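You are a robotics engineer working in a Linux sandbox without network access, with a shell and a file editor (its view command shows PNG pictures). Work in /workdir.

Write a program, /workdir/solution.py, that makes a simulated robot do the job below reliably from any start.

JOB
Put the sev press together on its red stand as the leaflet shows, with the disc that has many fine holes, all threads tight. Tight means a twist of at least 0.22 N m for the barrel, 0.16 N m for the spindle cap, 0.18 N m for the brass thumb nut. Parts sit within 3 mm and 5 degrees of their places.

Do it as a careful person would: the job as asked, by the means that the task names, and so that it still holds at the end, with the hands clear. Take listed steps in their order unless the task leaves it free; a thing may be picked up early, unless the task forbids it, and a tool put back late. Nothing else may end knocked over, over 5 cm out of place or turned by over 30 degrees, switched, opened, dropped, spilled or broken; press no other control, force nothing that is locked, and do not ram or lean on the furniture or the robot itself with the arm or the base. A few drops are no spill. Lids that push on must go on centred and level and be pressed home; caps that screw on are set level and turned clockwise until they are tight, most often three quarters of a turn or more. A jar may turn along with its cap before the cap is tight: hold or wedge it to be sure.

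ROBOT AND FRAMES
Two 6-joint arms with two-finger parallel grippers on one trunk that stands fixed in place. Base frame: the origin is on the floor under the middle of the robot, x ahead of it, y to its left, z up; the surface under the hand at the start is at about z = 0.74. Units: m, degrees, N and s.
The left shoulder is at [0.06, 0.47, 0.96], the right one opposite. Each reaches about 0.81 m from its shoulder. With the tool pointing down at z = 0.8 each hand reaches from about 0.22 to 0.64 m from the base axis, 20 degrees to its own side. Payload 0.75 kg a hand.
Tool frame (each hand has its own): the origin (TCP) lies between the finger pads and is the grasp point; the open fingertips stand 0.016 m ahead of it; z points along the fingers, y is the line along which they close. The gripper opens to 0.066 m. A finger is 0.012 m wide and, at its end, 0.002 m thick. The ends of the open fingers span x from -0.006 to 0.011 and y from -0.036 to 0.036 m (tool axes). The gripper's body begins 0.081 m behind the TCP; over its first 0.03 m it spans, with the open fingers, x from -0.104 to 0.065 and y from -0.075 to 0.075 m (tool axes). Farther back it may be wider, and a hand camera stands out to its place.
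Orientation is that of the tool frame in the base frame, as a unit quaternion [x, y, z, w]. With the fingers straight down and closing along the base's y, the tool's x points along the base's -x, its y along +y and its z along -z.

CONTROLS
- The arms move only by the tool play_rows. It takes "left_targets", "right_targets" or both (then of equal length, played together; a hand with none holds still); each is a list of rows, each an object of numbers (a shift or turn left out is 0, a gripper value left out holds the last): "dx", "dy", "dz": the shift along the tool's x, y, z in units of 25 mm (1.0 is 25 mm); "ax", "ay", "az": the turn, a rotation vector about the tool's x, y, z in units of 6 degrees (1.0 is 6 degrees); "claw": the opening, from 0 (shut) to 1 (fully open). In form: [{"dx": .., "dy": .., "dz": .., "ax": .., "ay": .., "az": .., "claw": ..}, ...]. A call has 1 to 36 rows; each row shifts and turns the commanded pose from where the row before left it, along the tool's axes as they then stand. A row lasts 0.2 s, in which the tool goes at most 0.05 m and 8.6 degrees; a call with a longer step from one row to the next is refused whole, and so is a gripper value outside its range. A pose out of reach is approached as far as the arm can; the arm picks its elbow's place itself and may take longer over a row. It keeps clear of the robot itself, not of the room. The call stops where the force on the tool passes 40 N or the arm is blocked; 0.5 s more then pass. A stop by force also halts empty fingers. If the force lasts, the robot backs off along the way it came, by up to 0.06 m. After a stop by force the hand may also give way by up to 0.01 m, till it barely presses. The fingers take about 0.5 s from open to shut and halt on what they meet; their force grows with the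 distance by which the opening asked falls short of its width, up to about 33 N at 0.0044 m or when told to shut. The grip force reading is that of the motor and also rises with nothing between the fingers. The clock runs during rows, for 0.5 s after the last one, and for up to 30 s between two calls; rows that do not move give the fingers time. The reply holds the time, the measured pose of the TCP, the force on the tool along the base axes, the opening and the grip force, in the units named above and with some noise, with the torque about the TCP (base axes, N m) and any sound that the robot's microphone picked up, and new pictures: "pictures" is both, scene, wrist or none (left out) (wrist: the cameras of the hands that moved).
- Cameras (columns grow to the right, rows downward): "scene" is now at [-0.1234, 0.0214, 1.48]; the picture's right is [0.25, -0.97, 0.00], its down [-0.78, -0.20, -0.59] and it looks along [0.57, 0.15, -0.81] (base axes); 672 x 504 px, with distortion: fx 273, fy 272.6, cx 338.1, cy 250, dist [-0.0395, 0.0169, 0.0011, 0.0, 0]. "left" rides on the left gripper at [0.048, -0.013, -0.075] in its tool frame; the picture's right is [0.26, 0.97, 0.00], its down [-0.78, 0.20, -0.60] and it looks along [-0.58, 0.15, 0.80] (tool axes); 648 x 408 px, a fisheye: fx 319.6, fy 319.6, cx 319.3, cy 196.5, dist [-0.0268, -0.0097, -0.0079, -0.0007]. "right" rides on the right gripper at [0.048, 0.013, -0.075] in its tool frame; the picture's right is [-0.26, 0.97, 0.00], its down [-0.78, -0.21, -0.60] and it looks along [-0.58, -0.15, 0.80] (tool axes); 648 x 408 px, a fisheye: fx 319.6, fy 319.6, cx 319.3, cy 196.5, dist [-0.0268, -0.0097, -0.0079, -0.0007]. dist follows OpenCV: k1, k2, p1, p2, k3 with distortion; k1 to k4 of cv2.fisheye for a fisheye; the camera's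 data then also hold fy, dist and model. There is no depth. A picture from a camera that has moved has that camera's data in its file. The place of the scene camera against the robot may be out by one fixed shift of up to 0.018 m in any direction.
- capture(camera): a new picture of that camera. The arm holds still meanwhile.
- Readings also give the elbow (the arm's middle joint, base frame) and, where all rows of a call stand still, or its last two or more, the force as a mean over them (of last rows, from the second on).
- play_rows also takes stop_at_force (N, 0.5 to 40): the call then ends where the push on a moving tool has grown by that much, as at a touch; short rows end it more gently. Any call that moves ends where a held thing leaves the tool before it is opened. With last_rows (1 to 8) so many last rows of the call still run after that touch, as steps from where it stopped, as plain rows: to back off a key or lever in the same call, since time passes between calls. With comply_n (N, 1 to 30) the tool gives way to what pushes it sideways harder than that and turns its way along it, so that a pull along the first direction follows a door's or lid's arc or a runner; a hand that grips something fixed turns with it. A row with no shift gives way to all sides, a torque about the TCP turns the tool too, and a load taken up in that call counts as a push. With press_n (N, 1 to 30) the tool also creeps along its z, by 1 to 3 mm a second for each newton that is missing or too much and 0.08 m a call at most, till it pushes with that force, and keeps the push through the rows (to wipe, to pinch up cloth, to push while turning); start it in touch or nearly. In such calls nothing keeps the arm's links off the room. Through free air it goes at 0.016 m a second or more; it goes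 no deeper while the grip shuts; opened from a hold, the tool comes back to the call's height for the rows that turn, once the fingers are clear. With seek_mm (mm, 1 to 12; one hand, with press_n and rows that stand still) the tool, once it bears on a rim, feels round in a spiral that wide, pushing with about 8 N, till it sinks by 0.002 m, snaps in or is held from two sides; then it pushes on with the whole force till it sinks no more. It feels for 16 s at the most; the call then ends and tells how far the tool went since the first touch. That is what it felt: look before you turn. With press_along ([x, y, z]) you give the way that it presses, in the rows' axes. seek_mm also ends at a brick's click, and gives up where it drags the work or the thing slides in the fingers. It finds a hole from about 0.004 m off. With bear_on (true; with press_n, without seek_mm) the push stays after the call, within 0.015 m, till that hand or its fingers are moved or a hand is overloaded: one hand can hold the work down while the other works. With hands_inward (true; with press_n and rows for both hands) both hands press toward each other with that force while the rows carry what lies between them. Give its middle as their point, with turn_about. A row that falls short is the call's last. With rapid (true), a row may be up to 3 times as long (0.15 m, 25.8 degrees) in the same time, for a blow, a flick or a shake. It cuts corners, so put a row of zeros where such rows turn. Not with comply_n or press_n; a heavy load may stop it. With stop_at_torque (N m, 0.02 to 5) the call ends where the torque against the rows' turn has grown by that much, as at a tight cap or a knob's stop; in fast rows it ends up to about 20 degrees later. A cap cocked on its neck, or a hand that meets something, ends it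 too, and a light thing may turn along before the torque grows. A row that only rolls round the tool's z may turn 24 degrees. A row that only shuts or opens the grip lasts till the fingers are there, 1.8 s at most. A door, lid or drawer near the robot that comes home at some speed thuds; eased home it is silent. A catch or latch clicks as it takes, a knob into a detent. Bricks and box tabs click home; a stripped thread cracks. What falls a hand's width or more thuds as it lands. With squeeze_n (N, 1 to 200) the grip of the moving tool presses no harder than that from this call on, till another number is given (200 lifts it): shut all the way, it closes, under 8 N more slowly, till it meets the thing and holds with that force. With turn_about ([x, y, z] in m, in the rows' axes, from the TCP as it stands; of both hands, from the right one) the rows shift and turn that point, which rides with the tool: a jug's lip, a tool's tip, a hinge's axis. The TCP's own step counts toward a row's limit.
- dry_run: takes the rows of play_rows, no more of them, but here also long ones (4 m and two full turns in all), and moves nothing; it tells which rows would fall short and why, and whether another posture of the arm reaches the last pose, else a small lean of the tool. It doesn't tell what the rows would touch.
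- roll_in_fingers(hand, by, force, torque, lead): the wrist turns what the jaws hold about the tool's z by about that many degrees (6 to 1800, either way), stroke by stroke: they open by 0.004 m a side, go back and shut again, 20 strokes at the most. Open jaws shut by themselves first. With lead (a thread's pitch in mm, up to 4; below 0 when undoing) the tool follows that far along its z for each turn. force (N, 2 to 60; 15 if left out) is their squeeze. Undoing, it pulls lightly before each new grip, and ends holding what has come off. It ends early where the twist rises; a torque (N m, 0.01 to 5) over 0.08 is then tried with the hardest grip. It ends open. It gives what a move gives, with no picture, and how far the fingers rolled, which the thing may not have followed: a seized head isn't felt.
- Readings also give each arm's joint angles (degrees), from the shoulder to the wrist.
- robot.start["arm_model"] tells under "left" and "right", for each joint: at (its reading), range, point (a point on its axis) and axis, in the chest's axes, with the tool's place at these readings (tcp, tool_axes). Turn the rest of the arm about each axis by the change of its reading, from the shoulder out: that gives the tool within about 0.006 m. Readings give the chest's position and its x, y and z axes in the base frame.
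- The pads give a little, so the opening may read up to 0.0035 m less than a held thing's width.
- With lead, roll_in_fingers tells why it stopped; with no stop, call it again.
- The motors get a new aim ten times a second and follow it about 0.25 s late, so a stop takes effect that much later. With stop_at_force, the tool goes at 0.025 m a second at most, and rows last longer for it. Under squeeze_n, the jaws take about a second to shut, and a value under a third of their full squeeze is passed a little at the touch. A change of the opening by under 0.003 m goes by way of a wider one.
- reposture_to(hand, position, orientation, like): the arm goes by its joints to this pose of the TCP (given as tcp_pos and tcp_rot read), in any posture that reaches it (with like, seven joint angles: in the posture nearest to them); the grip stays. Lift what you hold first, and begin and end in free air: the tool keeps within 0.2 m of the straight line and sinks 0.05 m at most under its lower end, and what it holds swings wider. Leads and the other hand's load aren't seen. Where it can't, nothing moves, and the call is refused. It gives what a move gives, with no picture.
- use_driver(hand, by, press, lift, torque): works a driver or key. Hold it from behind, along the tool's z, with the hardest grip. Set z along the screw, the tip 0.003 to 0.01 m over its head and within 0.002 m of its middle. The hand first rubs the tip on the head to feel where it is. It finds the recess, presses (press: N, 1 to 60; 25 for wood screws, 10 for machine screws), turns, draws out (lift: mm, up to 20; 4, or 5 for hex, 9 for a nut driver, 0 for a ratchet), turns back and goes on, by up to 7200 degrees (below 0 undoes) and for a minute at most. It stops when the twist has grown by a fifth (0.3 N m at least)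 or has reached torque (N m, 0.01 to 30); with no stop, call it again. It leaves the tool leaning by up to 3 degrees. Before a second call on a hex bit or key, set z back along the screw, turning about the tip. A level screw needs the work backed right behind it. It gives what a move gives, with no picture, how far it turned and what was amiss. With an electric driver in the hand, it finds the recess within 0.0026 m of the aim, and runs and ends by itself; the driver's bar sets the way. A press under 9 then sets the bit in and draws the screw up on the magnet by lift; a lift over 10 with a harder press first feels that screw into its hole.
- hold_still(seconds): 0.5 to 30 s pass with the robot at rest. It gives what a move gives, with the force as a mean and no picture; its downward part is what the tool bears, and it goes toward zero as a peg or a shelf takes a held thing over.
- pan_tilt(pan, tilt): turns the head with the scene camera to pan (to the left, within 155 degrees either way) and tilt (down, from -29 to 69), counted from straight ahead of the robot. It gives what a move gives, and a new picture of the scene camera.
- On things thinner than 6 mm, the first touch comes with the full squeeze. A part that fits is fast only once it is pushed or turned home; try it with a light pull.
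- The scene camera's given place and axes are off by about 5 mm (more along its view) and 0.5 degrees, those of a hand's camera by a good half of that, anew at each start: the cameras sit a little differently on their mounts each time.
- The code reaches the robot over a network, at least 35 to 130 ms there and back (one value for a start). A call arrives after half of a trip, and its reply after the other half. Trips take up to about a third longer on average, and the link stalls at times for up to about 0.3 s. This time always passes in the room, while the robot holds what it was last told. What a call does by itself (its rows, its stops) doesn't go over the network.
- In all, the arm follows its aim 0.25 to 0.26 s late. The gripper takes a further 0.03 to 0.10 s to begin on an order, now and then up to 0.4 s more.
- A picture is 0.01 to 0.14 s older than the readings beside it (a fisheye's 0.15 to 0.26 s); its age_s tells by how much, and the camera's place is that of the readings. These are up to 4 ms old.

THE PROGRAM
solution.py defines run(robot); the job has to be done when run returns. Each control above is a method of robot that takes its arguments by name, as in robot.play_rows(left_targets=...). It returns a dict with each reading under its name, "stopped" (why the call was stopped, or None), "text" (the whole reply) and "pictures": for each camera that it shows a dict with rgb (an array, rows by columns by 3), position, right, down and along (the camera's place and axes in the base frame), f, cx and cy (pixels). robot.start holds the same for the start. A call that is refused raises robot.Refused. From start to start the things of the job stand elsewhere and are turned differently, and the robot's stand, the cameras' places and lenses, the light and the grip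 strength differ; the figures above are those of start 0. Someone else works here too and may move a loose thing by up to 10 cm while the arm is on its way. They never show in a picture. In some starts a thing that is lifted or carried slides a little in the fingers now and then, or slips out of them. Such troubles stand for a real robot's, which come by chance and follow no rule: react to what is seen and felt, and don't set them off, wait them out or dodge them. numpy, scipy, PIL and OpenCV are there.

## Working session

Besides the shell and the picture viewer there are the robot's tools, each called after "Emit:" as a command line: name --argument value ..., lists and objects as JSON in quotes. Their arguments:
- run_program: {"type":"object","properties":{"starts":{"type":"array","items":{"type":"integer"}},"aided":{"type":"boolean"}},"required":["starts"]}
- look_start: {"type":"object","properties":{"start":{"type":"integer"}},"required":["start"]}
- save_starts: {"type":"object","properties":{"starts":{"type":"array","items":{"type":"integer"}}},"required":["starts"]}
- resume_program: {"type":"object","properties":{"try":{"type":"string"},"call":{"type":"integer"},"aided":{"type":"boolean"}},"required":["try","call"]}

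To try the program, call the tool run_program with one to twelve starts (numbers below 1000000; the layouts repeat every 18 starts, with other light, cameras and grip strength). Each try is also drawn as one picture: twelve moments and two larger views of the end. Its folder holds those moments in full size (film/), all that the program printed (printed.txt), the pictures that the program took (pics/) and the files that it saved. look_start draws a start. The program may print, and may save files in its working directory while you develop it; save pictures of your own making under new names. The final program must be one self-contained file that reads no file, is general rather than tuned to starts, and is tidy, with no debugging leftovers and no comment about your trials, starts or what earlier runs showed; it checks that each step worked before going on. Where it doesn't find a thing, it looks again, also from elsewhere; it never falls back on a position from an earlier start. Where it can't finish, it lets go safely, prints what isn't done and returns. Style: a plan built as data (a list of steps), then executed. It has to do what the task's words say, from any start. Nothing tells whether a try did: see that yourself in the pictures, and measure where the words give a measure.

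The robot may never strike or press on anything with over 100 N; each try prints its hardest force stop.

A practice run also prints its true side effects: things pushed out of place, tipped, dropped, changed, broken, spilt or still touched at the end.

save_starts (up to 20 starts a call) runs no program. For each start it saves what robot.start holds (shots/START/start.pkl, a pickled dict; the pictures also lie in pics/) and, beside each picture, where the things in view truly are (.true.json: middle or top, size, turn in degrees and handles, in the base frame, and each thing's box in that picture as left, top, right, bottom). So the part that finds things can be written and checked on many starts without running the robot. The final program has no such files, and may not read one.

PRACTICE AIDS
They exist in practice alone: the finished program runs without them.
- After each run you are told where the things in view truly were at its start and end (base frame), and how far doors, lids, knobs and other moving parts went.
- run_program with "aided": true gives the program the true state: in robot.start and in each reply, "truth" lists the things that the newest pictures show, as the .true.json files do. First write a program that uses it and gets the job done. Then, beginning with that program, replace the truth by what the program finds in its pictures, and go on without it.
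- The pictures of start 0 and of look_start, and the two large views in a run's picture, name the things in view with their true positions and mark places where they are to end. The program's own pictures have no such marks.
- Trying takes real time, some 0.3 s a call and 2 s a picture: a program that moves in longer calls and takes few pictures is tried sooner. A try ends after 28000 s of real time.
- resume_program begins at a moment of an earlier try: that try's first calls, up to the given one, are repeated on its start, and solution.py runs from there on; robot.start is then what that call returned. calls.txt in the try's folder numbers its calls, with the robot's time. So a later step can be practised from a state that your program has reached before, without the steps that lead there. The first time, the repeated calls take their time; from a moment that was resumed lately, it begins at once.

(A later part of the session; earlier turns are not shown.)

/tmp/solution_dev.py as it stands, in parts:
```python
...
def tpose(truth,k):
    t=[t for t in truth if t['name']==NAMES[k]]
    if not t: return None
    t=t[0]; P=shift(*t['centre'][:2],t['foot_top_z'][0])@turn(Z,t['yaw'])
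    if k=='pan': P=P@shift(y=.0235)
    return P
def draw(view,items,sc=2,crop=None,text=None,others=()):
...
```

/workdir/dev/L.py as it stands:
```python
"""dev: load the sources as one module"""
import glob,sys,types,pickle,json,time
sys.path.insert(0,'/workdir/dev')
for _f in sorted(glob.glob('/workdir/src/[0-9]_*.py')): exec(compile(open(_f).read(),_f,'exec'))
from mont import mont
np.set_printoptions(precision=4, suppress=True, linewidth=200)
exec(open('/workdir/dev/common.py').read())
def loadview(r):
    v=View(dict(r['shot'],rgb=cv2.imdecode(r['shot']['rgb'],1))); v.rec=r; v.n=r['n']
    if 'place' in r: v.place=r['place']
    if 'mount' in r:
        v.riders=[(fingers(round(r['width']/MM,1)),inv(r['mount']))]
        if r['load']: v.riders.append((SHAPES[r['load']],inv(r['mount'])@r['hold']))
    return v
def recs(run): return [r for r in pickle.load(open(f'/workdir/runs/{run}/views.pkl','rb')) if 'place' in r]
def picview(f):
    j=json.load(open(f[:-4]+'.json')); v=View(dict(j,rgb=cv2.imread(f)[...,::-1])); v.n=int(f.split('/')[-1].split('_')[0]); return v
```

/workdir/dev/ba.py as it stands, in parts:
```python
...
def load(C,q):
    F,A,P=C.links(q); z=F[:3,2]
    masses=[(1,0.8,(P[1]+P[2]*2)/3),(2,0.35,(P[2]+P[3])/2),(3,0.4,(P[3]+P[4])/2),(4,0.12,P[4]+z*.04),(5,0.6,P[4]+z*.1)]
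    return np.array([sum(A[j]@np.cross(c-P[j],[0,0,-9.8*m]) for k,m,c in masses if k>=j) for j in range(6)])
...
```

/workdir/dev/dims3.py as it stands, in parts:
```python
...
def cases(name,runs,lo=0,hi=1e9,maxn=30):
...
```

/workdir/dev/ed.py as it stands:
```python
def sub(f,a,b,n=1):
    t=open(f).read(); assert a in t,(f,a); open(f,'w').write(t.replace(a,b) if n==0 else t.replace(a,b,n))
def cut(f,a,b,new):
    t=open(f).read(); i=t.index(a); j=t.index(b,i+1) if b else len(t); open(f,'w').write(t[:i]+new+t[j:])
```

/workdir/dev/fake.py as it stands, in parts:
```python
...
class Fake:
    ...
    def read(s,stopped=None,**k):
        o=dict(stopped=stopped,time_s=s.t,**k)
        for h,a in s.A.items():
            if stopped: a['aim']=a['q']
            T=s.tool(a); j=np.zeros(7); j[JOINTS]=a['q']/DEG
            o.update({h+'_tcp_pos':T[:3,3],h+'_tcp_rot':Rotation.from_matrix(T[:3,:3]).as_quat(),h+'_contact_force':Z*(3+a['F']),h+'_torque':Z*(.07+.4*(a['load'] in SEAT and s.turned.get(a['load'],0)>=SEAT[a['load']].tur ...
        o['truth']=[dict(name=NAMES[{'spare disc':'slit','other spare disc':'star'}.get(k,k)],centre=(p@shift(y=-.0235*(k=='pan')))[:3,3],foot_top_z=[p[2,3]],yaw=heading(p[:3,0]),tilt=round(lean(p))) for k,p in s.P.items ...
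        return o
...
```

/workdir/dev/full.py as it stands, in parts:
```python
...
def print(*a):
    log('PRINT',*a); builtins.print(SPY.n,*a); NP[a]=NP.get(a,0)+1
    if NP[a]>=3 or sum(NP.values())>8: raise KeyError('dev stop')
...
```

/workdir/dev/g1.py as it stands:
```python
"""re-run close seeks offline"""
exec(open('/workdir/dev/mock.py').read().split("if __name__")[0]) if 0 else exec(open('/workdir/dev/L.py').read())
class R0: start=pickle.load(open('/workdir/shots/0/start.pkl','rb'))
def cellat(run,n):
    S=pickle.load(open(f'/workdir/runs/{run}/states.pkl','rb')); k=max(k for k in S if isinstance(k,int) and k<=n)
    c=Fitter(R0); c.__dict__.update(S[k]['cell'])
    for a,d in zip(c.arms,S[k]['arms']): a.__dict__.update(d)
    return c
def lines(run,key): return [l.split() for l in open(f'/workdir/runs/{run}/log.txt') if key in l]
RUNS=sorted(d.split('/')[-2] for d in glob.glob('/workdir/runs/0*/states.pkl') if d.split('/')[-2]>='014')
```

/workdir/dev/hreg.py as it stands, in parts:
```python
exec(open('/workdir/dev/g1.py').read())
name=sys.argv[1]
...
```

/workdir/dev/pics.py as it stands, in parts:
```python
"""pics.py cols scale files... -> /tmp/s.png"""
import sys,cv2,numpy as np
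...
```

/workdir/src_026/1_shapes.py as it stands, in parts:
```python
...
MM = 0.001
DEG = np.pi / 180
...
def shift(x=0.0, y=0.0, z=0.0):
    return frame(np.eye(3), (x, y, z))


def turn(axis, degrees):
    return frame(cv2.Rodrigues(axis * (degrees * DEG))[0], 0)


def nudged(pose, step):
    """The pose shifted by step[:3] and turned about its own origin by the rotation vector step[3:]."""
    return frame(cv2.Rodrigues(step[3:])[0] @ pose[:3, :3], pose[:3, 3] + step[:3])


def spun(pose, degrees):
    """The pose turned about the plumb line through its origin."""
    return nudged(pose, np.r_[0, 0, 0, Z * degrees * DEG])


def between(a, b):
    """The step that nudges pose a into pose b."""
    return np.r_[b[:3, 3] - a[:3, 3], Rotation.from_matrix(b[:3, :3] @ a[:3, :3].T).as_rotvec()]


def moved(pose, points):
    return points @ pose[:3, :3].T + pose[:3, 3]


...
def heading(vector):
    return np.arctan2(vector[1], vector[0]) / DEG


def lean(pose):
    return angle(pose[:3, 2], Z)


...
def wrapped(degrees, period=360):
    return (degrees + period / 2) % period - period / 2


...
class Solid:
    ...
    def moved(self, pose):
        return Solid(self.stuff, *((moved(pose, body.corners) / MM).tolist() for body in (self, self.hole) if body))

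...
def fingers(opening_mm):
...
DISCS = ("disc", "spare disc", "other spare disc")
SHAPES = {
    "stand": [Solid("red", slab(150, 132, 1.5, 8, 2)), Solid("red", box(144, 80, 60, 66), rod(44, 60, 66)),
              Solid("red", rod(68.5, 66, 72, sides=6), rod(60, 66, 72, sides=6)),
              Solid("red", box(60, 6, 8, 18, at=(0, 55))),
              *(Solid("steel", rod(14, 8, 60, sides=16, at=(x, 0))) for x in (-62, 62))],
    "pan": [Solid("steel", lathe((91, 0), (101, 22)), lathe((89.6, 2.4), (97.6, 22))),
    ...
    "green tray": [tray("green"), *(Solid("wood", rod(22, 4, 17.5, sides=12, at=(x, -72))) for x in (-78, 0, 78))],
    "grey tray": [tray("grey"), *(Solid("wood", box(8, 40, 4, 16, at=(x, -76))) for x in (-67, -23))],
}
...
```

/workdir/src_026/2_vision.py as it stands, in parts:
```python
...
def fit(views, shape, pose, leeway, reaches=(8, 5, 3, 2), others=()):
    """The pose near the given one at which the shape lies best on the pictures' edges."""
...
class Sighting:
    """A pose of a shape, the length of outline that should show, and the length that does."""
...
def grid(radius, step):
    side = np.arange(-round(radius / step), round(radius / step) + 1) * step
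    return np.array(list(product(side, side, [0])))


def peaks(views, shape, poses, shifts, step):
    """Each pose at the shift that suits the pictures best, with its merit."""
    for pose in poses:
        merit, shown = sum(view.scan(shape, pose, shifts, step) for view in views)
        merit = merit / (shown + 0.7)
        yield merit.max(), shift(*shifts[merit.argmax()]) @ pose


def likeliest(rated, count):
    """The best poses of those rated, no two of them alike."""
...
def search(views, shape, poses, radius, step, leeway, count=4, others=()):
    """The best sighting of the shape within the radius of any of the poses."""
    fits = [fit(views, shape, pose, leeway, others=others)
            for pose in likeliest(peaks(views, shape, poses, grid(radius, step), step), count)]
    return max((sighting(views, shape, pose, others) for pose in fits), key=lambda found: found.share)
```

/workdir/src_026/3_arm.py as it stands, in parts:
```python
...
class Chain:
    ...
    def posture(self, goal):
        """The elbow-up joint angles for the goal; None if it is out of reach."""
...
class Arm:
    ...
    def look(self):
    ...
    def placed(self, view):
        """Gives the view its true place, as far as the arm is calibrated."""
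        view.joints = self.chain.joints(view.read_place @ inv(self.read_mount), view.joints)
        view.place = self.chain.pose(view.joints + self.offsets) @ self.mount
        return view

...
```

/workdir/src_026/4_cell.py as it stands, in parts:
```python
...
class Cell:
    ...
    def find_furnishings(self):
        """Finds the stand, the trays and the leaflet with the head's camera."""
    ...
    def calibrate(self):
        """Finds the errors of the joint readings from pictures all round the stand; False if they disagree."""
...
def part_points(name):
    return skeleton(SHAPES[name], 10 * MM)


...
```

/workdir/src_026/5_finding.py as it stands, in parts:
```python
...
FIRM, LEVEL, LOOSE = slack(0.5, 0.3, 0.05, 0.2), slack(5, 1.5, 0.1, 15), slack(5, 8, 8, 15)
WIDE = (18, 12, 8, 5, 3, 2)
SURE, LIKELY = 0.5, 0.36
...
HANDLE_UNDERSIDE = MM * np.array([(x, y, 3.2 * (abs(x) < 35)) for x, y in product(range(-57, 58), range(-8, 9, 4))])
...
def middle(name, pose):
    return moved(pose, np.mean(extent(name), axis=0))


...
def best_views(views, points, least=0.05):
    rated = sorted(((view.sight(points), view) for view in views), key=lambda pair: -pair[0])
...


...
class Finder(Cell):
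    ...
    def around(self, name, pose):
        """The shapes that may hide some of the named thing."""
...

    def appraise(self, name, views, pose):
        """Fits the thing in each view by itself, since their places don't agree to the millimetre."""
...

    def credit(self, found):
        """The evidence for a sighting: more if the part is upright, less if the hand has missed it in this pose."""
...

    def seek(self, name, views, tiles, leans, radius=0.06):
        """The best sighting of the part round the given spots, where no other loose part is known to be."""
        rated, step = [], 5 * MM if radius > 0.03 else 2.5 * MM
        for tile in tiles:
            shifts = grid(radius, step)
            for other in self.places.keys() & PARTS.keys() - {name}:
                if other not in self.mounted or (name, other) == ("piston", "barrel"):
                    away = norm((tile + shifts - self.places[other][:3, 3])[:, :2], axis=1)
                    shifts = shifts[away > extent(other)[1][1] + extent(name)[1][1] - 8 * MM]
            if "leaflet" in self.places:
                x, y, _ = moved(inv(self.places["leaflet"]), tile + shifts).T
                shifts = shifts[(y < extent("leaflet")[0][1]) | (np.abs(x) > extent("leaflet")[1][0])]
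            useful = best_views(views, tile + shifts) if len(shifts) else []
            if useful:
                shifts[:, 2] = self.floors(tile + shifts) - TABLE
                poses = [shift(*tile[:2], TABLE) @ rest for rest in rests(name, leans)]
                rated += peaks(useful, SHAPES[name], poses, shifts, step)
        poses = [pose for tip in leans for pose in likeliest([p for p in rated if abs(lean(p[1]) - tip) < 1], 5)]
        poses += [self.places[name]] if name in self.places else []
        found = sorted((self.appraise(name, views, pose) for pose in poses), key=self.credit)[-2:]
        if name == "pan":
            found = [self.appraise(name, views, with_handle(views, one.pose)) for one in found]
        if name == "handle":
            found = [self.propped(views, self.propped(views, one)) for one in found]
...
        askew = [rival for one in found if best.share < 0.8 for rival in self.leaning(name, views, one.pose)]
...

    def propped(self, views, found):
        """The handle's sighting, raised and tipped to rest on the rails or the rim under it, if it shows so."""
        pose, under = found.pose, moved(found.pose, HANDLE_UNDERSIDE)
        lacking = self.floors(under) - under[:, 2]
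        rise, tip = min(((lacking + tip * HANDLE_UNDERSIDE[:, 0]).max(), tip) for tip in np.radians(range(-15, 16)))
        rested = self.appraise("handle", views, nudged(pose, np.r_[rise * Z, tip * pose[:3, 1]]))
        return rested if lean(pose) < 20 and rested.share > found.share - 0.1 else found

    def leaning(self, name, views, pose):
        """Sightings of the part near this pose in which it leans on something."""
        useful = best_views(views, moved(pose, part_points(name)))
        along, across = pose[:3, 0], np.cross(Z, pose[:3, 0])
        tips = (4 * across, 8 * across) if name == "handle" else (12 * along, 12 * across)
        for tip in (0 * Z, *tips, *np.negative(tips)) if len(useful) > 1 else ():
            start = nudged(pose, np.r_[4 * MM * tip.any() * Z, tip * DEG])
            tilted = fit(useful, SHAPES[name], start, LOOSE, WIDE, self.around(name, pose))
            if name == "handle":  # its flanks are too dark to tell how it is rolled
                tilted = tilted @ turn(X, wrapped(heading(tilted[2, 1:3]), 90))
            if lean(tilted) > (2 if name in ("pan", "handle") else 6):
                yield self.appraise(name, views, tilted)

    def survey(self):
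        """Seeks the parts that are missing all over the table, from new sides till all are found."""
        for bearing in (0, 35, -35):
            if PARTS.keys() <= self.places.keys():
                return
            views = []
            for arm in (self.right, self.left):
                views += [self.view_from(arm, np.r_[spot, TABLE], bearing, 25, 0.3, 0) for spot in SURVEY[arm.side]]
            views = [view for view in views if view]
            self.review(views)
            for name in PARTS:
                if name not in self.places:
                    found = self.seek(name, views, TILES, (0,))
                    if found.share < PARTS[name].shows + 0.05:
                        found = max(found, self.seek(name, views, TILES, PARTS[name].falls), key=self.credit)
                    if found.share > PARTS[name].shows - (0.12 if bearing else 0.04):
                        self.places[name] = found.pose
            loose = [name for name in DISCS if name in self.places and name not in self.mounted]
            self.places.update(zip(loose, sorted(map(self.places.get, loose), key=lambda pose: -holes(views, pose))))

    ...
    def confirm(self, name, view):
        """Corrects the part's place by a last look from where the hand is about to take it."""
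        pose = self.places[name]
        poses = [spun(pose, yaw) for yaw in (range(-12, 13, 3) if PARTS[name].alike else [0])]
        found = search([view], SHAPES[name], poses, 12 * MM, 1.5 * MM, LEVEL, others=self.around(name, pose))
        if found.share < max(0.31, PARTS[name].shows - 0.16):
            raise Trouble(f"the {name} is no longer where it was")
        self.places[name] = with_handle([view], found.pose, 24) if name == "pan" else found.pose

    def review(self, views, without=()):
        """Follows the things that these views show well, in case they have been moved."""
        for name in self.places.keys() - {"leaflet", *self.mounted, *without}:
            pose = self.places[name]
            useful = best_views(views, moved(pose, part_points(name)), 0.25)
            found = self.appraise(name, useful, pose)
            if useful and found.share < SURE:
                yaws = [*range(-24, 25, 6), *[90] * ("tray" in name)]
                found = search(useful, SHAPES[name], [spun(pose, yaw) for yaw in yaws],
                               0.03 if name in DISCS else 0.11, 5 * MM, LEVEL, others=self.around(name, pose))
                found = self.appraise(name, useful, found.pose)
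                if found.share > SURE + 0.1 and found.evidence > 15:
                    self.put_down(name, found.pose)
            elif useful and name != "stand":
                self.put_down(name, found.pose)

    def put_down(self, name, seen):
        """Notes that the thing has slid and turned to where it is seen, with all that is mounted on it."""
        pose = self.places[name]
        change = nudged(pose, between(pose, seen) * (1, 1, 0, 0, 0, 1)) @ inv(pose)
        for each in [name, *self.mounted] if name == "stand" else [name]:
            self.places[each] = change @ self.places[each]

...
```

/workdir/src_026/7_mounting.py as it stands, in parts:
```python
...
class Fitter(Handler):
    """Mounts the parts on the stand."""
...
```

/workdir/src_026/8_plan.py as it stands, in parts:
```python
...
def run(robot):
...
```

```bash
cd /workdir; export OPENBLAS_NUM_THREADS=1; cat > dev/un.py <<'E'
"""rebuild the calibration of an unaided run from its pictures: c,V=replay(run); V(n) -> view"""
exec(open('/workdir/dev/g1.py').read())
import os
def replay(run,fresh=False):
    class R: start=pickle.load(open(f"/workdir/shots/{run.split('start')[1]}/start.pkl",'rb'))
    c=Fitter(R); F={int(f.split('/')[-1].split('_')[0]):f for f in glob.glob(f'/workdir/runs/{run}/pics/*.png') if '/000_' not in f}
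    def V(n,width=.066):
        v=picview(F[n]); a=c.left if 'left' in F[n] else c.right
        T=v.read_place@inv(a.read_mount); j=a.chain.posture(T)
        if j is None:
            way=moved(T,a.chain.wrist)-a.chain.shoulder; j=np.radians([-heading(way),20,80,0,80,wrapped(heading(T[:3,1])-90-heading(way))])
        v.arm,v.joints,v.riders=a,j,[(fingers(round(width/MM,1)),inv(a.mount))]
        return a.placed(v)
    N=sorted(F); sc=iter([n for n in N if 'scene' in F[n]]); N=[n for n in N if 'scene' not in F[n]]
    L=list(takewhile(lambda n:'left' in F[n],N)); Rr=list(takewhile(lambda n:'right' in F[n],N[len(L):]))
    c.survey_pics=Rr[-6:]+N[len(L)+len(Rr):][:5]
    cache=f'/tmp/cal_{run}.pkl'
    if fresh or not os.path.exists(cache):
        c.park=lambda a:0; c.overview=lambda pan:picview(F[next(sc)]); c.find_furnishings()
        Q={'left':L,'right':Rr[:-6]}
        for a in c.arms: a.grip=lambda o:0; a.look=lambda a=a:V(Q[a.side].pop(0))
        c.view_from=lambda a,*x:a.look() if Q[a.side] else None
        print('cal',c.calibrate())
        pickle.dump((c.places,[(a.mount,a.offsets) for a in c.arms]),open(cache,'wb'))
    c.places,A=pickle.load(open(cache,'rb'))
    for a,(m,o) in zip(c.arms,A): a.mount,a.offsets=m,o
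    return c,V
def sheet(ims,cols=3):
    ims+=[ims[0]*0]*(-len(ims)%cols); cv2.imwrite('/tmp/s.png',np.vstack([np.hstack(ims[i:i+cols]) for i in range(0,len(ims),cols)]))
E
cat > /tmp/u1.py <<'E'
exec(open('/workdir/dev/un.py').read())
c,V=replay('026_start131'); print(c.survey_pics,*[k+ps(p) for k,p in c.places.items()])
def rv(ns):
    vs=[V(n) for n in ns]; P=c.places['grey tray']; u=best_views(vs,moved(P,part_points('grey tray')),.25)
    f=c.appraise('grey tray',u,P); t=c.appraise('grey tray',u,shift(.389,-.025,.74)@turn(Z,-90)); c.review(vs); print(ns,len(u),'%.2f/%.0f true %.2f/%.0f'%(f.share,f.evidence,t.share,t.evidence),ps(c.places['grey tray']))
for ns in (c.survey_pics,(82,84),(144,146),(222,224),(255,257),(288,290),(420,422),(480,482)): rv(ns)
E
cat > /tmp/u2.py <<'E'
exec(open('/workdir/dev/un.py').read())
c,V=replay('026_start130'); c.review([V(n) for n in c.survey_pics]); print(*[k+ps(p) for k,p in c.places.items()])
ims=[]
for a,b,d in ((703,706,710),(727,729,733)):
    vs=[V(a),V(b)]; f=c.seek('handle',vs,[np.array([.316,-.168,.757])],(0,90),.03); print(ps(f.pose),f.share); c.places['handle']=f.pose
    v=V(d); g=search([v],SHAPES['handle'],[spun(f.pose,y) for y in range(-12,13,3)],12*MM,1.5*MM,LEVEL); print(' confirm',ps(g.pose),g.share,g.due)
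    ims+=[draw(x,[(SHAPES['handle'],P)],2,(400,400)) for x,P in ((vs[0],f.pose),(v,f.pose),(v,g.pose))]
sheet(ims)
E
python3 /tmp/u1.py > /tmp/u1.txt 2>&1 & python3 /tmp/u2.py; wait; cat /tmp/u1.txt
```

```text
cal True
stand(491.3 58.6 739.8 y-1.6 l0.0) leaflet(696.8 88.8 740.0 y-95.6 l0.0) green tray(433.7 326.0 740.0 y-85.0 l0.0) grey tray(424.3 -161.1 740.0 y-88.1 l0.0)
(322.7 -168.3 744.1 y94.1 l0.0) 0.7346720012011645
 confirm (320.7 -178.9 743.8 y97.8 l0.0) 0.21304094280278288 86.65878813717292
(321.1 -170.1 746.8 y95.9 l3.0) 0.7841382441850265
 confirm (320.8 -178.5 746.7 y97.7 l3.0) 0.2329740967632835 79.07339134540695
cal True
[54, 56, 59, 61, 63, 66, 70, 72, 74, 77, 79] stand(424.3 193.4 739.8 y-88.5 l0.0) green tray(387.7 464.5 740.0 y-92.3 l0.0) grey tray(389.4 -9.7 740.0 y-88.3 l0.0) leaflet(673.4 199.4 740.0 y-90.2 l0.0)
[54, 56, 59, 61, 63, 66, 70, 72, 74, 77, 79] 3 0.62/99 true 0.81/188 (390.8 -11.1 740.0 y-89.0 l0.0)
(82, 84) 0 0.00/0 true 0.00/0 (390.8 -11.1 740.0 y-89.0 l0.0)
(144, 146) 2 0.62/77 true 0.76/136 (387.7 -12.3 740.0 y-88.6 l0.0)
(222, 224) 2 0.46/14 true 0.52/26 (387.7 -12.3 740.0 y-88.6 l0.0)
(255, 257) 1 0.50/10 true 0.76/31 (385.1 -15.4 740.0 y-88.7 l0.0)
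(288, 290) 2 0.57/72 true 0.66/112 (387.6 -17.4 740.0 y-88.3 l0.0)
(420, 422) 1 0.68/55 true 0.68/55 (386.4 -23.9 740.0 y-88.3 l0.0)
(480, 482) 0 0.00/0 true 0.00/0 (386.4 -23.9 740.0 y-88.3 l0.0)
```

View /tmp/s.png

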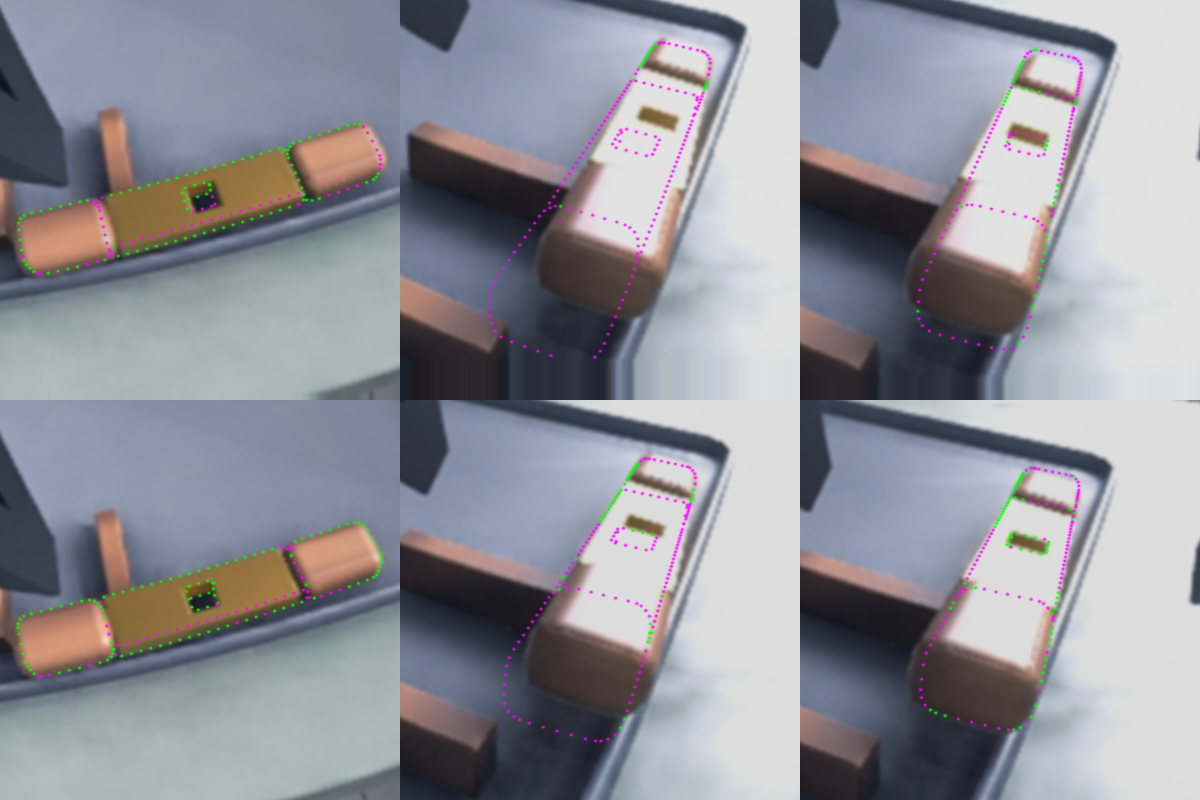

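```bash
cd /workdir; export OPENBLAS_NUM_THREADS=1; cat > /tmp/e1.py <<'E'
exec(open('/workdir/dev/ed.py').read())
cut('src/5_finding.py','    def review(self','    def put_down','''    def review(self, views, without=()):
        """Follows the things that these views show well, in case they have been moved."""
        for name in self.places.keys() - {"leaflet", *self.mounted, *without}:
            pose, tray = self.places[name], "tray" in name
            useful = best_views(views, moved(pose, part_points(name)), 0.25)
            found = self.appraise(name, useful, pose)
            if found.share > SURE and name != "stand":
                self.put_down(name, found.pose)
            if useful and found.share < (0.8 if tray else SURE):
                quarters = range(0, 360, 90) if tray and len(useful) > 2 else [0]
                poses = [spun(pose, quarter + yaw) for quarter in quarters for yaw in range(-24, 25, 6)]
                rated = peaks(useful, SHAPES[name], poses, grid(0.03 if name in DISCS else 0.11, 5 * MM), 5 * MM)
                rival = max((self.appraise(name, useful, one) for one in likeliest(rated, 4)), key=self.credit)
                if rival.share > max(SURE, found.share) + 0.08 and rival.evidence > max(found.evidence, 0) + 15:
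                    self.put_down(name, rival.pose)

''')
E
python3 /tmp/e1.py; cat > /tmp/r1.py <<'E'
exec(open('/workdir/dev/g1.py').read())
NAMES.update({'grey tray':'grey tray','green tray':'green tray'})
for run in [r for r in RUNS if r>='021'][int(sys.argv[1])::2]:
    if not lines(run,'MARK cal0'): continue
    n0=int(lines(run,'MARK cal0')[0][0]); c=cellat(run,n0); R=recs(run); t0=time.time()
    n1=int(lines(run,'SURVEY')[0][0]); groups=[[r for r in R if n0<r['n']<=n1]]
    for l in lines(run,' seek '):
        if l[4:6]==['2','1']: groups.append([r for r in R if r['n']<=int(l[0])][-2:])
    out={'grey tray':[],'green tray':[]}; S=c.places['stand']@inv(tpose(groups[0][0]['truth'],'stand'))
    for g in groups:
        for r in g: r['load']=None
        c.review([loadview(r) for r in g],['stand'])
        for t in out:
            T=tpose(g[-1]['truth'],t)
            if T is not None and t in c.places:
                e=between(S@T,c.places[t]); out[t].append('%.0f'%(norm(e[:2])*1e3)+('/y%.0f'%(e[5]/DEG) if abs(e[5])>4*DEG else ''))
    print(run[:3],run[9:],'%.0fs'%(time.time()-t0),' | '.join(' '.join(v) for v in out.values()),flush=True)
E
timeout 560 python3 /tmp/r1.py 0 > /tmp/o0 2>&1 & timeout 560 python3 /tmp/r1.py 1 > /tmp/o1 2>&1; wait; cat /tmp/o0 /tmp/o1
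```

```text
021 54 20s 4 4 4 3 3 1 6 6 4 3 3 5 4 | 2 4 3 3 3 3 3 3 3 3 3 3 3
021 64 24s 2 2 2 2 2 2 3 3 5 4 4 4 4 4 3 1 1 | 4 1 1 4 1 1 1 1 1 1 1 1 1 1 1 1 1
021 75 20s 4 4 4 4 2 4 4 5 7 4 4 5 4 | 3 0 4 2 2 4 4 4 4 4 4 4 4
021 85 28s 0 0 0 3 3 3 0 1 1 1 3 2 2 2 2 2 2 | 2 1 1 1 1 1 1 1 1 1 1 1 0 0 0 0 0
024 101 13s 2 2 4 4 4 2 1 2 2 3 4 2 4 | 4 2 3 4 4 4 4 4 4 4 4 4 4
024 91 14s 2 2 1 1 1 1 1 1 0 2 2 1 1 1 | 1 2 2 1 1 1 1 1 1 1 1 1 1 1
024 94 20s 1 1 4 3 3 3 2 4 1 4 4 3 3 3 | 3 2 2 2 1 4 4 4 4 4 4 1 1 1
024 99 16s 3 3 3 3 3 3 1 1 1 3 3 3 4 6 4 | 5 4 4 4 3 3 3 3 3 3 3 3 3 3 3
025 110 23s 2 2 2 2 3 3 3 3 4 6 2 0 0 0 3 | 2 2 4 2 2 1 1 1 4 4 4 4 4 4 4
025 112 23s 2 2 3 1 1 3 3 4 2 4 1 4 2 2 2 | 3 1 1 1 1 1 2 5 5 5 5 5 5 5 5
025 119 16s 2 2 4 4 1 3 3 2 2 2 2 2 2 | 1 1 3 1 1 1 1 1 1 1 1 1 1
025 125 23s 3 3 3 2 2 2 1 5 6 3 1 3 1 2 2 | 3 1 2 2 1 1 1 3 3 3 3 3 3 3 1
021 55 10s 6 6 6 6 | 2 2 2 0
021 71 26s 1 1 4 3 2 2 2 2 2 4 4 1 2 1 1 2 3 1 2 | 3 2 2 2 2 2 2 2 2 2 2 2 2 2 2 2 2 2 2
021 84 22s 2 2 2 3 3 2 3 3 3 3 3 1 3 3 2 4 1 0 6 | 3 3 3 2 3 3 4 4 4 4 4 4 5 5 5 5 5 5 5
024 103 30s 20/y-15 20/y-15 20/y-15 20/y-15 20/y-16 20/y-16 20/y-16 20/y-16 21/y-14 23/y-15 23/y-14 23/y-15 23/y-15 23/y-15 23/y-14 22/y-15 21/y-15 21/y-15 21/y-14 21/y-14 | 144/y-14 143/y-14 145/y-14 145/y-14 145/y-14 144/y-15 144/y-15 144/y-15 142/y-14 142/y-14 142/y-14 142/y-14 142/y-14 142/y-14 142/y-14 142/y-14 146/y-14 146/y-14 146/y-14 143/y-14
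024 93 20s 4 4 3 3 1 3 3 3 2 4 4 4 1 1 1 | 3 1 4 2 2 4 4 4 4 4 4 4 4 4 4
024 97 24s 2 5 5 5 5 5 5 5 5 5 5 5 5 3 4 4 3 | 5 3 6 6 7 7 6 6 6 6 6 6 6 6 6 6 6
025 103 29s 2 2 2 2 1 1 1 4 3 4 4 4 4 6 6 3 3 3 | 3 2 2 2 2 1 1 1 1 1 3 3 3 3 3 3 2 3
025 111 22s 4 4 4 4 2 4 4 4 1 4 4 5 4 4 4 | 3 1 4 1 1 4 4 4 4 3 3 4 4 0 4
025 118 33s 2 2 2 3 3 3 3 3 5 4 4 4 7 7 7 5 5 5 5 5 5 5 5 7 | 4 2 2 4 3 3 3 3 3 3 3 3 2 1 2 2 2 2 3 3 4 4 3 2
025 120 22s 2 2 3 3 1 2 2 3 1 3 4 3 3 2 3 8 | 3 2 2 1 1 1 1 1 1 1 1 1 1 3 3 3
```

```bash
cd /workdir; export OPENBLAS_NUM_THREADS=1; cat > /tmp/u3.py <<'E'
exec(open('/workdir/dev/un.py').read())
def fam(c,vs,P,floor=.744):
    o=[]
    for th in range(-12,13,3):
        Q=shift(*P[:2,3],floor+.057*np.sin(abs(th)*DEG))@turn(Z,heading(P[:3,0]))@turn(Y,th)
        f=[search([v],SHAPES['handle'],[spun(Q,y) for y in range(-6,7,3)],12*MM,1.5*MM,LEVEL,2) for v in vs]
        o.append('%d:%.0f'%(th,sum(x.evidence for x in f)))
    return ' '.join(o)
if sys.argv[1]=='130':
    c,V=replay('026_start130'); P=shift(.321,-.171,.75)@turn(Z,97)
    for ns in ((703,706),(727,729),(750,752),(710,),(733,)): print(ns,fam(c,[V(n) for n in ns],P))
else:
    c,V=replay('026_start131'); P=shift(.315,-.015,.75)@turn(Z,-103); c.review([V(n) for n in c.survey_pics]); print(ps(c.places['grey tray']))
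    for ns in ((858,860),(875,877),(862,),(879,),(881,),(994,)):
        vs=[V(n) for n in ns]; print(ns,fam(c,vs,P))
        if len(ns)>1: c.places.pop('handle',0); f=c.seek('handle',vs,[P[:3,3]],(0,90),.03); print(ps(f.pose),f.share)
    P=shift(.362,-.101,.75)@turn(Z,-166); print('flat',fam(c,[V(802),V(804)],P))
    for ns in ((511,513),(574,577)): f=c.seek('cap',[V(n) for n in ns],[np.array([.315,-.01,.78])],(0,110),.03); print('cap',ps(f.pose),f.share)
E
python3 /tmp/u3.py 130 > /tmp/o0 2>&1 & python3 /tmp/u3.py 131; wait; cat /tmp/o0
```

```text
(388.5 -24.6 740.0 y-88.6 l0.0)
(858, 860) -12:-10 -9:3 -6:12 -3:17 0:26 3:29 6:36 9:42 12:29
(318.0 -9.6 744.1 y73.4 l0.0) 0.5195114189490133
(875, 877) -12:-15 -9:-14 -6:8 -3:15 0:20 3:33 6:39 9:41 12:31
(312.4 -8.1 753.4 y79.8 l9.2) 0.5637735915611495
(862,) -12:-25 -9:-24 -6:-18 -3:-13 0:-9 3:0 6:2 9:3 12:-11
(879,) -12:-22 -9:-21 -6:-18 -3:-10 0:-6 3:4 6:-1 9:3 12:-11
(881,) -12:-25 -9:-24 -6:-23 -3:-30 0:-9 3:-5 6:-5 9:-1 12:-15
(994,) -12:17 -9:18 -6:22 -3:23 0:20 3:34 6:41 9:43 12:36
flat -12:22 -9:25 -6:51 -3:77 0:77 3:58 6:37 9:7 12:-1
cap (295.9 -14.1 744.0 y-1.1 l0.0) 0.394528432776912
cap (296.5 -14.5 744.2 y-0.5 l0.0) 0.39659761931108883
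(703, 706) -12:35 -9:56 -6:85 -3:83 0:73 3:67 6:62 9:42 12:14
(727, 729) -12:36 -9:58 -6:80 -3:81 0:72 3:69 6:59 9:40 12:11
(750, 752) -12:39 -9:51 -6:85 -3:82 0:77 3:67 6:63 9:21 12:10
(710,) -12:-13 -9:-15 -6:6 -3:-20 0:-12 3:-24 6:-16 9:-17 12:-29
(733,) -12:-12 -9:-16 -6:0 -3:-13 0:-14 3:-20 6:-29 9:-25 12:-32
```

```bash
cd /workdir; export OPENBLAS_NUM_THREADS=1; cat > /tmp/cases.py <<'E'
import re,glob,collections,pickle
C=[]
for f in sorted(glob.glob('runs/01[4-9]_*/log.txt')+glob.glob('runs/02[0-5]_*/log.txt')):
    for l in open(f):
        m=re.search(r'seek (\w+) 2 1 ([\d.]+)/(-?\d+) \((\S+) (\S+) (\S+) y\S+ l(\S+)\) true \((\S+) (\S+) (\S+) y\S+ t(\d+)\)',l)
        if m and abs(float(m[4])-float(m[8]))+abs(float(m[5])-float(m[9]))<45: C.append((f.split('/')[1],int(l.split()[0]),m[1],float(m[2]),float(m[7]),int(m[11]),float(m[10])))
pickle.dump(C,open('/tmp/cases.pkl','wb')); print(len(C),collections.Counter(c[2] for c in C))
for c in C:
    if 2<c[5]<40 or (2<c[4]<40): print(c[0][:3],c[0][9:],*c[1:],end=' ; ')
E
python3 /tmp/cases.py
```

```text
646 Counter({'cap': 92, 'barrel': 90, 'handle': 87, 'disc': 79, 'piston': 79, 'pan': 78, 'ring': 71, 'nut': 70})
015 23 410 barrel 0.76 5.1 8 72.0 ; 016 38 211 barrel 0.55 4.4 0 0.0 ; 016 42 420 cap 0.45 0.0 13 -3.0 ; 016 42 448 cap 0.48 0.0 13 -3.0 ; 016 42 452 cap 0.52 7.2 13 -3.0 ; 016 42 480 cap 0.48 0.0 13 -3.0 ; 016 42 490 cap 0.44 0.0 13 -3.0 ; 016 42 494 cap 0.49 0.0 13 -3.0 ; 016 42 498 cap 0.43 0.0 13 -3.0 ; 016 42 502 cap 0.44 0.0 13 -3.0 ; 016 42 512 cap 0.45 0.0 13 -3.0 ; 016 42 540 cap 0.51 127.7 13 -3.0 ; 016 42 568 cap 0.48 0.0 13 -3.0 ; 016 42 572 cap 0.45 0.0 13 -3.0 ; 017 51 507 handle 0.69 3.1 0 13.0 ; 018 38 67 pan 0.71 2.2 0 4.0 ; 018 38 456 piston 0.77 7.3 0 0.0 ; 018 38 741 handle 0.75 0.0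 5 4.0 ; 018 38 911 nut 0.85 9.4 0 0.0 ; 018 39 188 disc 0.63 11.8 33 61.0 ; 018 39 192 disc 0.42 17.2 33 61.0 ; 018 39 220 disc 0.6 8.9 33 61.0 ; 018 39 243 disc 0.6 13.9 32 61.0 ; 018 39 258 disc 0.65 13.9 32 61.0 ; 018 39 284 disc 0.66 13.9 27 63.0 ; 018 39 296 disc 0.6 16.7 27 63.0 ; 018 40 791 handle 0.84 7.2 8 4.0 ; 018 47 95 pan 0.75 0.0 7 3.0 ; 018 47 143 pan 0.66 6.7 20 -19.0 ; 018 47 1018 handle 0.8 17.1 8 0.0 ; 018 47 1057 handle 0.7 4.7 4 4.0 ; 018 52 514 cap 0.68 12.9 13 1.0 ; 020 62 482 cap 0.71 12.5 12 3.0 ; 020 62 614 handle 0.82 0.0 5 10.0 ; 020 62 771 handle 0.85 11.9 12 212.0 ; 020 63 620 cap 0.72 11.5 12 4.0 ; 020 63 796 handle 0.78 17.1 0 0.0 ; 020 64 668 handle 0.54 17.8 7 0.0 ; 020 64 682 handle 0.57 0.0 7 0.0 ; 020 64 696 handle 0.63 24.7 7 0.0 ; 021 64 622 handle 0.69 4.0 9 0.0 ; 021 64 654 handle 0.58 90.0 7 0.0 ; 021 64 673 handle 0.56 4.2 7 0.0 ; 021 71 275 barrel 0.72 14.5 15 2.0 ; 021 75 739 nut 0.78 10.4 0 0.0 ; 021 84 436 piston 0.77 6.2 0 0.0 ; 021 84 684 handle 0.8 5.0 5 4.0 ; 021 84 714 handle 0.78 4.7 5 4.0 ; 021 84 829 nut 0.84 0.0 8 3.0 ; 024 101 534 cap 0.68 12.1 12 2.0 ; 024 101 734 handle 0.79 6.0 8 0.0 ; 024 93 835 nut 0.8 6.8 0 0.0 ; 024 94 673 handle 0.72 3.0 8 4.0 ; 024 99 498 cap 0.72 12.0 13 1.0 ; 024 99 629 handle 0.74 2.7 0 0.0 ; 025 110 718 handle 0.71 3.0 5 4.0 ; 025 112 788 handle 0.68 3.0 8 4.0 ; 025 119 523 cap 0.72 12.5 13 2.0 ; 025 119 689 handle 0.82 6.5 8 0.0 ; 025 120 622 handle 0.74 5.1 5 4.0 ; 025 120 657 handle 0.68 3.0 7 4.0 ; 025 125 452 cap 0.67 12.4 12 3.0 ; 
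```

```bash
cd /workdir; export OPENBLAS_NUM_THREADS=1; cat > /tmp/h2.py <<'E'
exec(open('/workdir/dev/g1.py').read())
C=[c for c in pickle.load(open('/tmp/cases.pkl','rb')) if c[2]=='handle' and c[0]>='018']
C=[c for i,c in enumerate(C) if c[5]>2 or c[4]>2 or c[6]>5 or i%3==0][int(sys.argv[1])::2]
for run,n,name,sh,le,tl,z in C:
    c=cellat(run,n); R=[r for r in recs(run) if r['n']<=n][-2:]; V=[loadview(r) for r in R]
    t=[t for t in R[-1]['truth'] if t['name']==NAMES[name]][0]
    S=c.places['stand']@inv(tpose(R[-1]['truth'],'stand')); spot=moved(S,np.array(t['centre']))
    if abs(between(S,np.eye(4))[5])>.06: spot=np.array(t['centre'])
    for k in ('ring','barrel','piston','cap','handle'):
        if k not in c.mounted: c.places.pop(k,0)
    t0=time.time(); f=c.seek(name,V,[spot],(0,90),.03); m=middle(name,f.pose)
    print('%s/%s:%d t%d>%.0f dz%.0f %.2f'%(run[1:3],run[9:],n,tl,lean(f.pose),(m[2]-t['centre'][2])*1e3,f.share)+('!' if abs(tl-lean(f.pose))>3.5 else ''),end='; ',flush=True)
print(time.time()-t0)
E
cat > /tmp/e1.py <<'E'
exec(open('/workdir/dev/ed.py').read())
cut('src/5_finding.py','''        if name == "handle":
            found = [self.propped''','''    def survey''','''        if name == "handle":
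            found += [rival for one in found for rival in self.propped(views, one.pose)]
        best = max(found, key=self.credit, default=Sighting(np.eye(4)))
        doubtful = found if best.share < 0.8 and name != "handle" else []
        askew = [rival for one in doubtful for rival in self.leaning(name, views, one.pose)]
        return max([best, *(rival for rival in askew if rival.share > best.share + 0.07)], key=self.credit)

    def propped(self, views, pose):
        """Sightings of the handle near this pose in which it lies on a rail or a rim with one end, or with both."""
        useful = best_views(views, moved(pose, part_points("handle")))
        level = shift(*middle("handle", pose)[:2]) @ turn(Z, heading(pose[:3, 0]))
        floors = self.floors(moved(level, HANDLE_UNDERSIDE)) - HANDLE_UNDERSIDE[:, 2]
        ends = {-1: floors[:20].min(), 1: floors[-20:].min()}
        poses = [shift(z=ends[end] + 0.057 * tip * DEG) @ level @ turn(Y, end * tip)
                 for end, tip in product(ends, (3, 5.5, 8, 11))]
        for start in [*poses, shift(z=floors.max()) @ level] if useful else []:
            rated = peaks(useful, SHAPES["handle"], [spun(start, yaw) for yaw in (-4, 0, 4)], grid(0.01, MM), MM)
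            yield self.appraise("handle", views, *likeliest(rated, 1))

    def leaning(self, name, views, pose):
        """Sightings of the part near this pose in which it leans on something."""
        useful = best_views(views, moved(pose, part_points(name)))
        tips = 12 * DEG * np.array([pose[:3, 0], np.cross(Z, pose[:3, 0])])
        for tip in (0 * Z, *tips, *-tips) if len(useful) > 1 else ():
            start = nudged(pose, np.r_[4 * MM * tip.any() * Z, tip])
            tilted = fit(useful, SHAPES[name], start, LOOSE, WIDE, self.around(name, pose))
            if lean(tilted) > (2 if name == "pan" else 6):
                yield self.appraise(name, views, tilted)

''')
E
python3 /tmp/e1.py; timeout 560 python3 /tmp/h2.py 0 > /tmp/o0 2>&1 & timeout 560 python3 /tmp/h2.py 1 > /tmp/o1 2>&1; wait; cat /tmp/o0 /tmp/o1
```

```text
18/38:741 t5>6 dz1 0.79; 18/40:821 t0>0 dz-2 0.86; 18/47:1057 t4>3 dz-2 0.69; 20/54:536 t0>0 dz-1 0.84; 20/62:614 t5>0 dz-3 0.81!; 20/63:743 t0>0 dz-1 0.80; 20/63:823 t0>0 dz-1 0.88; 20/64:682 t7>8 dz0 0.59; 20/67:644 t0>0 dz-0 0.75; 21/64:654 t7>8 dz1 0.57; 21/64:714 t0>3 dz3 0.73; 21/71:631 t90>90 dz-1 0.59; 21/75:691 t0>0 dz-1 0.68; 21/84:714 t5>6 dz-2 0.80; Traceback (most recent call last):
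  File "/tmp/h2.py", line 5, in <module>
    c=cellat(run,n); R=[r for r in recs(run) if r['n']<=n][-2:]; V=[loadview(r) for r in R]
  File "<string>", line 5, in cellat
ValueError: max() iterable argument is empty
18/40:791 t8>5 dz-2 0.79; 18/47:1018 t8>8 dz-1 0.73; 18/47:1086 t0>0 dz-0 0.83; 20/55:680 t0>0 dz-1 0.65; 20/62:771 t12>0 dz4 0.70!; 20/63:796 t0>3 dz3 0.78; 20/64:668 t7>5 dz-1 0.57; 20/64:696 t7>8 dz0 0.60; 21/64:622 t9>3 dz-5 0.68!; 21/64:673 t7>8 dz2 0.58; 21/71:599 t90>90 dz-0 0.76; 21/71:664 t0>3 dz3 0.70; 21/84:684 t5>8 dz2 0.81; 21/84:744 t0>0 dz-1 0.77; Traceback (most recent call last):
  File "/tmp/h2.py", line 5, in <module>
    c=cellat(run,n); R=[r for r in recs(run) if r['n']<=n][-2:]; V=[loadview(r) for r in R]
  File "<string>", line 5, in cellat
ValueError: max() iterable argument is empty
```

```bash
cd /workdir; export OPENBLAS_NUM_THREADS=1; cat > /tmp/e1.py <<'E'
exec(open('/workdir/dev/ed.py').read())
sub('src/5_finding.py','(3, 5.5, 8, 11)','(4.5, 6.5, 8.5, 11)')
sub('src/5_finding.py','''            found += [rival for one in found for rival in self.propped(views, one.pose)]
''','''            found += [rival for one in found for rival in self.propped(views, one.pose)
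                      if rival.evidence > found[-1].evidence + 2]
''')
sub('src/5_finding.py','''        ends = {-1: floors[:20].min(), 1: floors[-20:].min()}
''','''        ends = {end: floors[end * HANDLE_UNDERSIDE[:, 0] > 0.05].min() for end in (-1, 1)}
''')
E
python3 /tmp/e1.py; sed -i "s/c\[0\]>='018'\]/c[0]>='018' and c[0][:3] not in ('022','023')]/" /tmp/h2.py; timeout 560 python3 /tmp/h2.py 0 > /tmp/o0 2>&1 & timeout 560 python3 /tmp/h2.py 1 > /tmp/o1 2>&1; wait; cat /tmp/o0 /tmp/o1 | sed 's/ 0\./ ./g'
```

```text
18/38:741 t5>6 dz2 .78; 18/40:821 t0>0 dz-2 .86; 18/47:1057 t4>5 dz-1 .67; 20/54:536 t0>0 dz-1 .84; 20/62:614 t5>0 dz-3 .81!; 20/63:743 t0>0 dz-1 .80; 20/63:823 t0>0 dz-1 .88; 20/64:682 t7>9 dz1 .59; 20/67:644 t0>0 dz-0 .73; 21/64:654 t7>5 dz-2 .58; 21/64:714 t0>0 dz0 .71; 21/71:631 t90>90 dz-1 .59; 21/75:691 t0>0 dz-1 .68; 21/84:714 t5>5 dz-2 .78; 24/101:734 t8>7 dz-3 .79; 24/93:711 t0>0 dz-1 .83; 24/97:719 t0>0 dz0 .74; 25/103:658 t0>0 dz-0 .77; 25/110:748 t0>0 dz-1 .57; 25/111:786 t180>0 dz0 .76!; 25/119:689 t8>8 dz-0 .82; 25/120:657 t7>0 dz-7 .71!; 25/125:605 t180>0 dz0 .89!; 3.668900966644287
18/40:791 t8>5 dz-2 .80; 18/47:1018 t8>8 dz-1 .72; 18/47:1086 t0>0 dz-0 .83; 20/55:680 t0>0 dz-1 .64; 20/62:771 t12>0 dz4 .70!; 20/63:796 t0>0 dz-0 .75; 20/64:668 t7>9 dz1 .58; 20/64:696 t7>9 dz1 .59; 21/64:622 t9>0 dz-8 .66!; 21/64:673 t7>6 dz-0 .59; 21/71:599 t90>90 dz-0 .76; 21/71:664 t0>0 dz0 .67; 21/84:684 t5>7 dz-1 .81; 21/84:744 t0>0 dz-2 .77; 24/103:816 t0>0 dz-1 .73; 24/94:673 t8>6 dz-1 .76; 24/99:629 t0>0 dz-1 .73; 25/110:718 t5>4 dz-1 .73; 25/111:755 t90>90 dz-1 .72; 25/112:788 t8>6 dz-1 .72; 25/120:622 t5>5 dz-0 .74; 25/125:576 t90>90 dz-0 .77; 25/125:633 t180>0 dz-1 .72!; 3.5761141777038574
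```

```bash
cd /workdir; export OPENBLAS_NUM_THREADS=1; cat > /tmp/e1.py <<'E'
exec(open('/workdir/dev/ed.py').read())
sub('src/5_finding.py','''            found += [rival for one in found for rival in self.propped(views, one.pose)
                      if rival.evidence > found[-1].evidence + 2]
''','''            found = [self.propped(views, one) for one in found]
''')
cut('src/5_finding.py','    def propped','    def leaning','''    def propped(self, views, found):
        """The handle's sighting, or a better one in which it lies on a rail or a rim with one end or with both."""
        useful = best_views(views, moved(found.pose, part_points("handle")))
        level = shift(*middle("handle", found.pose)[:2]) @ turn(Z, heading(found.pose[:3, 0]))
        floors = self.floors(moved(level, HANDLE_UNDERSIDE)) - HANDLE_UNDERSIDE[:, 2]
        ends = {end: floors[end * HANDLE_UNDERSIDE[:, 0] > 0.05].min() for end in (-1, 1)}
        poses = [shift(z=ends[end] + 0.057 * tip * DEG) @ level @ turn(Y, end * tip)
                 for end, tip in product(ends, (0, 4.5, 6.5, 8.5, 11))]
        rivals = []
        for pose in [*poses, shift(z=floors.max()) @ level] if useful else []:
            rated = peaks(useful, SHAPES["handle"], [spun(pose, yaw) for yaw in (-4, 0, 4)], grid(0.012, MM), MM)
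            rivals.append(self.appraise("handle", views, *likeliest(rated, 1)))
        return max([found, *rivals], key=lambda one: self.credit(one) + 2 * (one is found))

''')
sub('src/5_finding.py','''        if found.share < max(0.31,''','''        if name == "handle" and lean(pose) < 20:
            found = self.propped([view], found)
        if found.share < max(0.31,''')
E
python3 /tmp/e1.py; cat >> /tmp/h2.py <<'E'
E
python3 - <<'E'
t=open('/tmp/h2.py').read()
t=t.replace("    print('%s/%s","""    o=''; c.places[name]=f.pose
    for r in [r for r in recs(run) if n<r['n']<n+12 and any(k==name for k,_ in r.get('items',[])) and not r.get('load')][:2]:
        try: c.confirm(name,loadview(r)); o+='>%.0f'%lean(c.places[name])
        except Trouble: o+='>X'
    o+=' dz%.0f'%((middle(name,c.places[name])[2]-t['centre'][2])*1e3)
    print('%s/%s:%d t%d>%.0f'%(run[1:3],run[9:],n,tl,lean(f.pose))+o,end='; ',flush=True); continue
    print('%s/%s""",1)
open('/tmp/h3.py','w').write(t)
E
timeout 560 python3 /tmp/h3.py 0 > /tmp/o0 2>&1 & timeout 560 python3 /tmp/h3.py 1 > /tmp/o1 2>&1; wait; cat /tmp/o0 /tmp/o1 | sed 's/ 0\./ ./g'
```

```text
18/38:741 t5>6>4>4 dz-0; 18/40:821 t0>0>0>0 dz-2; 18/47:1057 t4>5>5>4 dz-1; 20/54:536 t0>0>0>0 dz-4; 20/62:614 t5>0>0>0 dz-6; 20/63:743 t0>0>0>0 dz-1; 20/63:823 t0>0>0>0 dz0; 20/64:682 t7>9 dz1; 20/67:644 t0>0>0>0 dz0; 21/64:654 t7>5>7 dz0; 21/64:714 t0>0>0>0 dz2; 21/71:631 t90>90>90>90 dz-1; 21/75:691 t0>0>0>0 dz-2; 21/84:714 t5>5>5>5 dz0; 24/101:734 t8>7>7>7 dz-1; 24/93:711 t0>0 dz-1; 24/97:719 t0>0>0>0 dz0; 25/103:658 t0>0>0>0 dz0; 25/110:748 t0>0>0>0 dz-1; 25/111:786 t180>0>0>0 dz0; 25/119:689 t8>8>5>4 dz-1; 25/120:657 t7>0>0>7 dz-3; 25/125:605 t180>0>0>0 dz0; 6.875967025756836
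18/40:791 t8>5>5>5 dz-1; 18/47:1018 t8>8>7>6 dz-1; 18/47:1086 t0>0>4>4 dz3; 20/55:680 t0>0>0>0 dz1; 20/62:771 t12>0>0>0 dz5; 20/63:796 t0>0>0>0 dz-1; 20/64:668 t7>9 dz1; 20/64:696 t7>9 dz1; 21/64:622 t9>7>6>6 dz-7; 21/64:673 t7>6>0>0 dz-8; 21/71:599 t90>90>90>90 dz0; 21/71:664 t0>0>0>0 dz1; 21/84:684 t5>7>5>5 dz0; 21/84:744 t0>0>0>4 dz-0; 24/103:816 t0>0>0>0 dz1; 24/94:673 t8>6>6>6 dz-1; 24/99:629 t0>0 dz-1; 25/110:718 t5>4>4>4 dz-1; 25/111:755 t90>90>90>90 dz-2; 25/112:788 t8>6>6>6 dz-0; 25/120:622 t5>5>7>5 dz-1; 25/125:576 t90>90>90>90 dz-3; 25/125:633 t180>0>0>0 dz-1; 6.561230659484863
```

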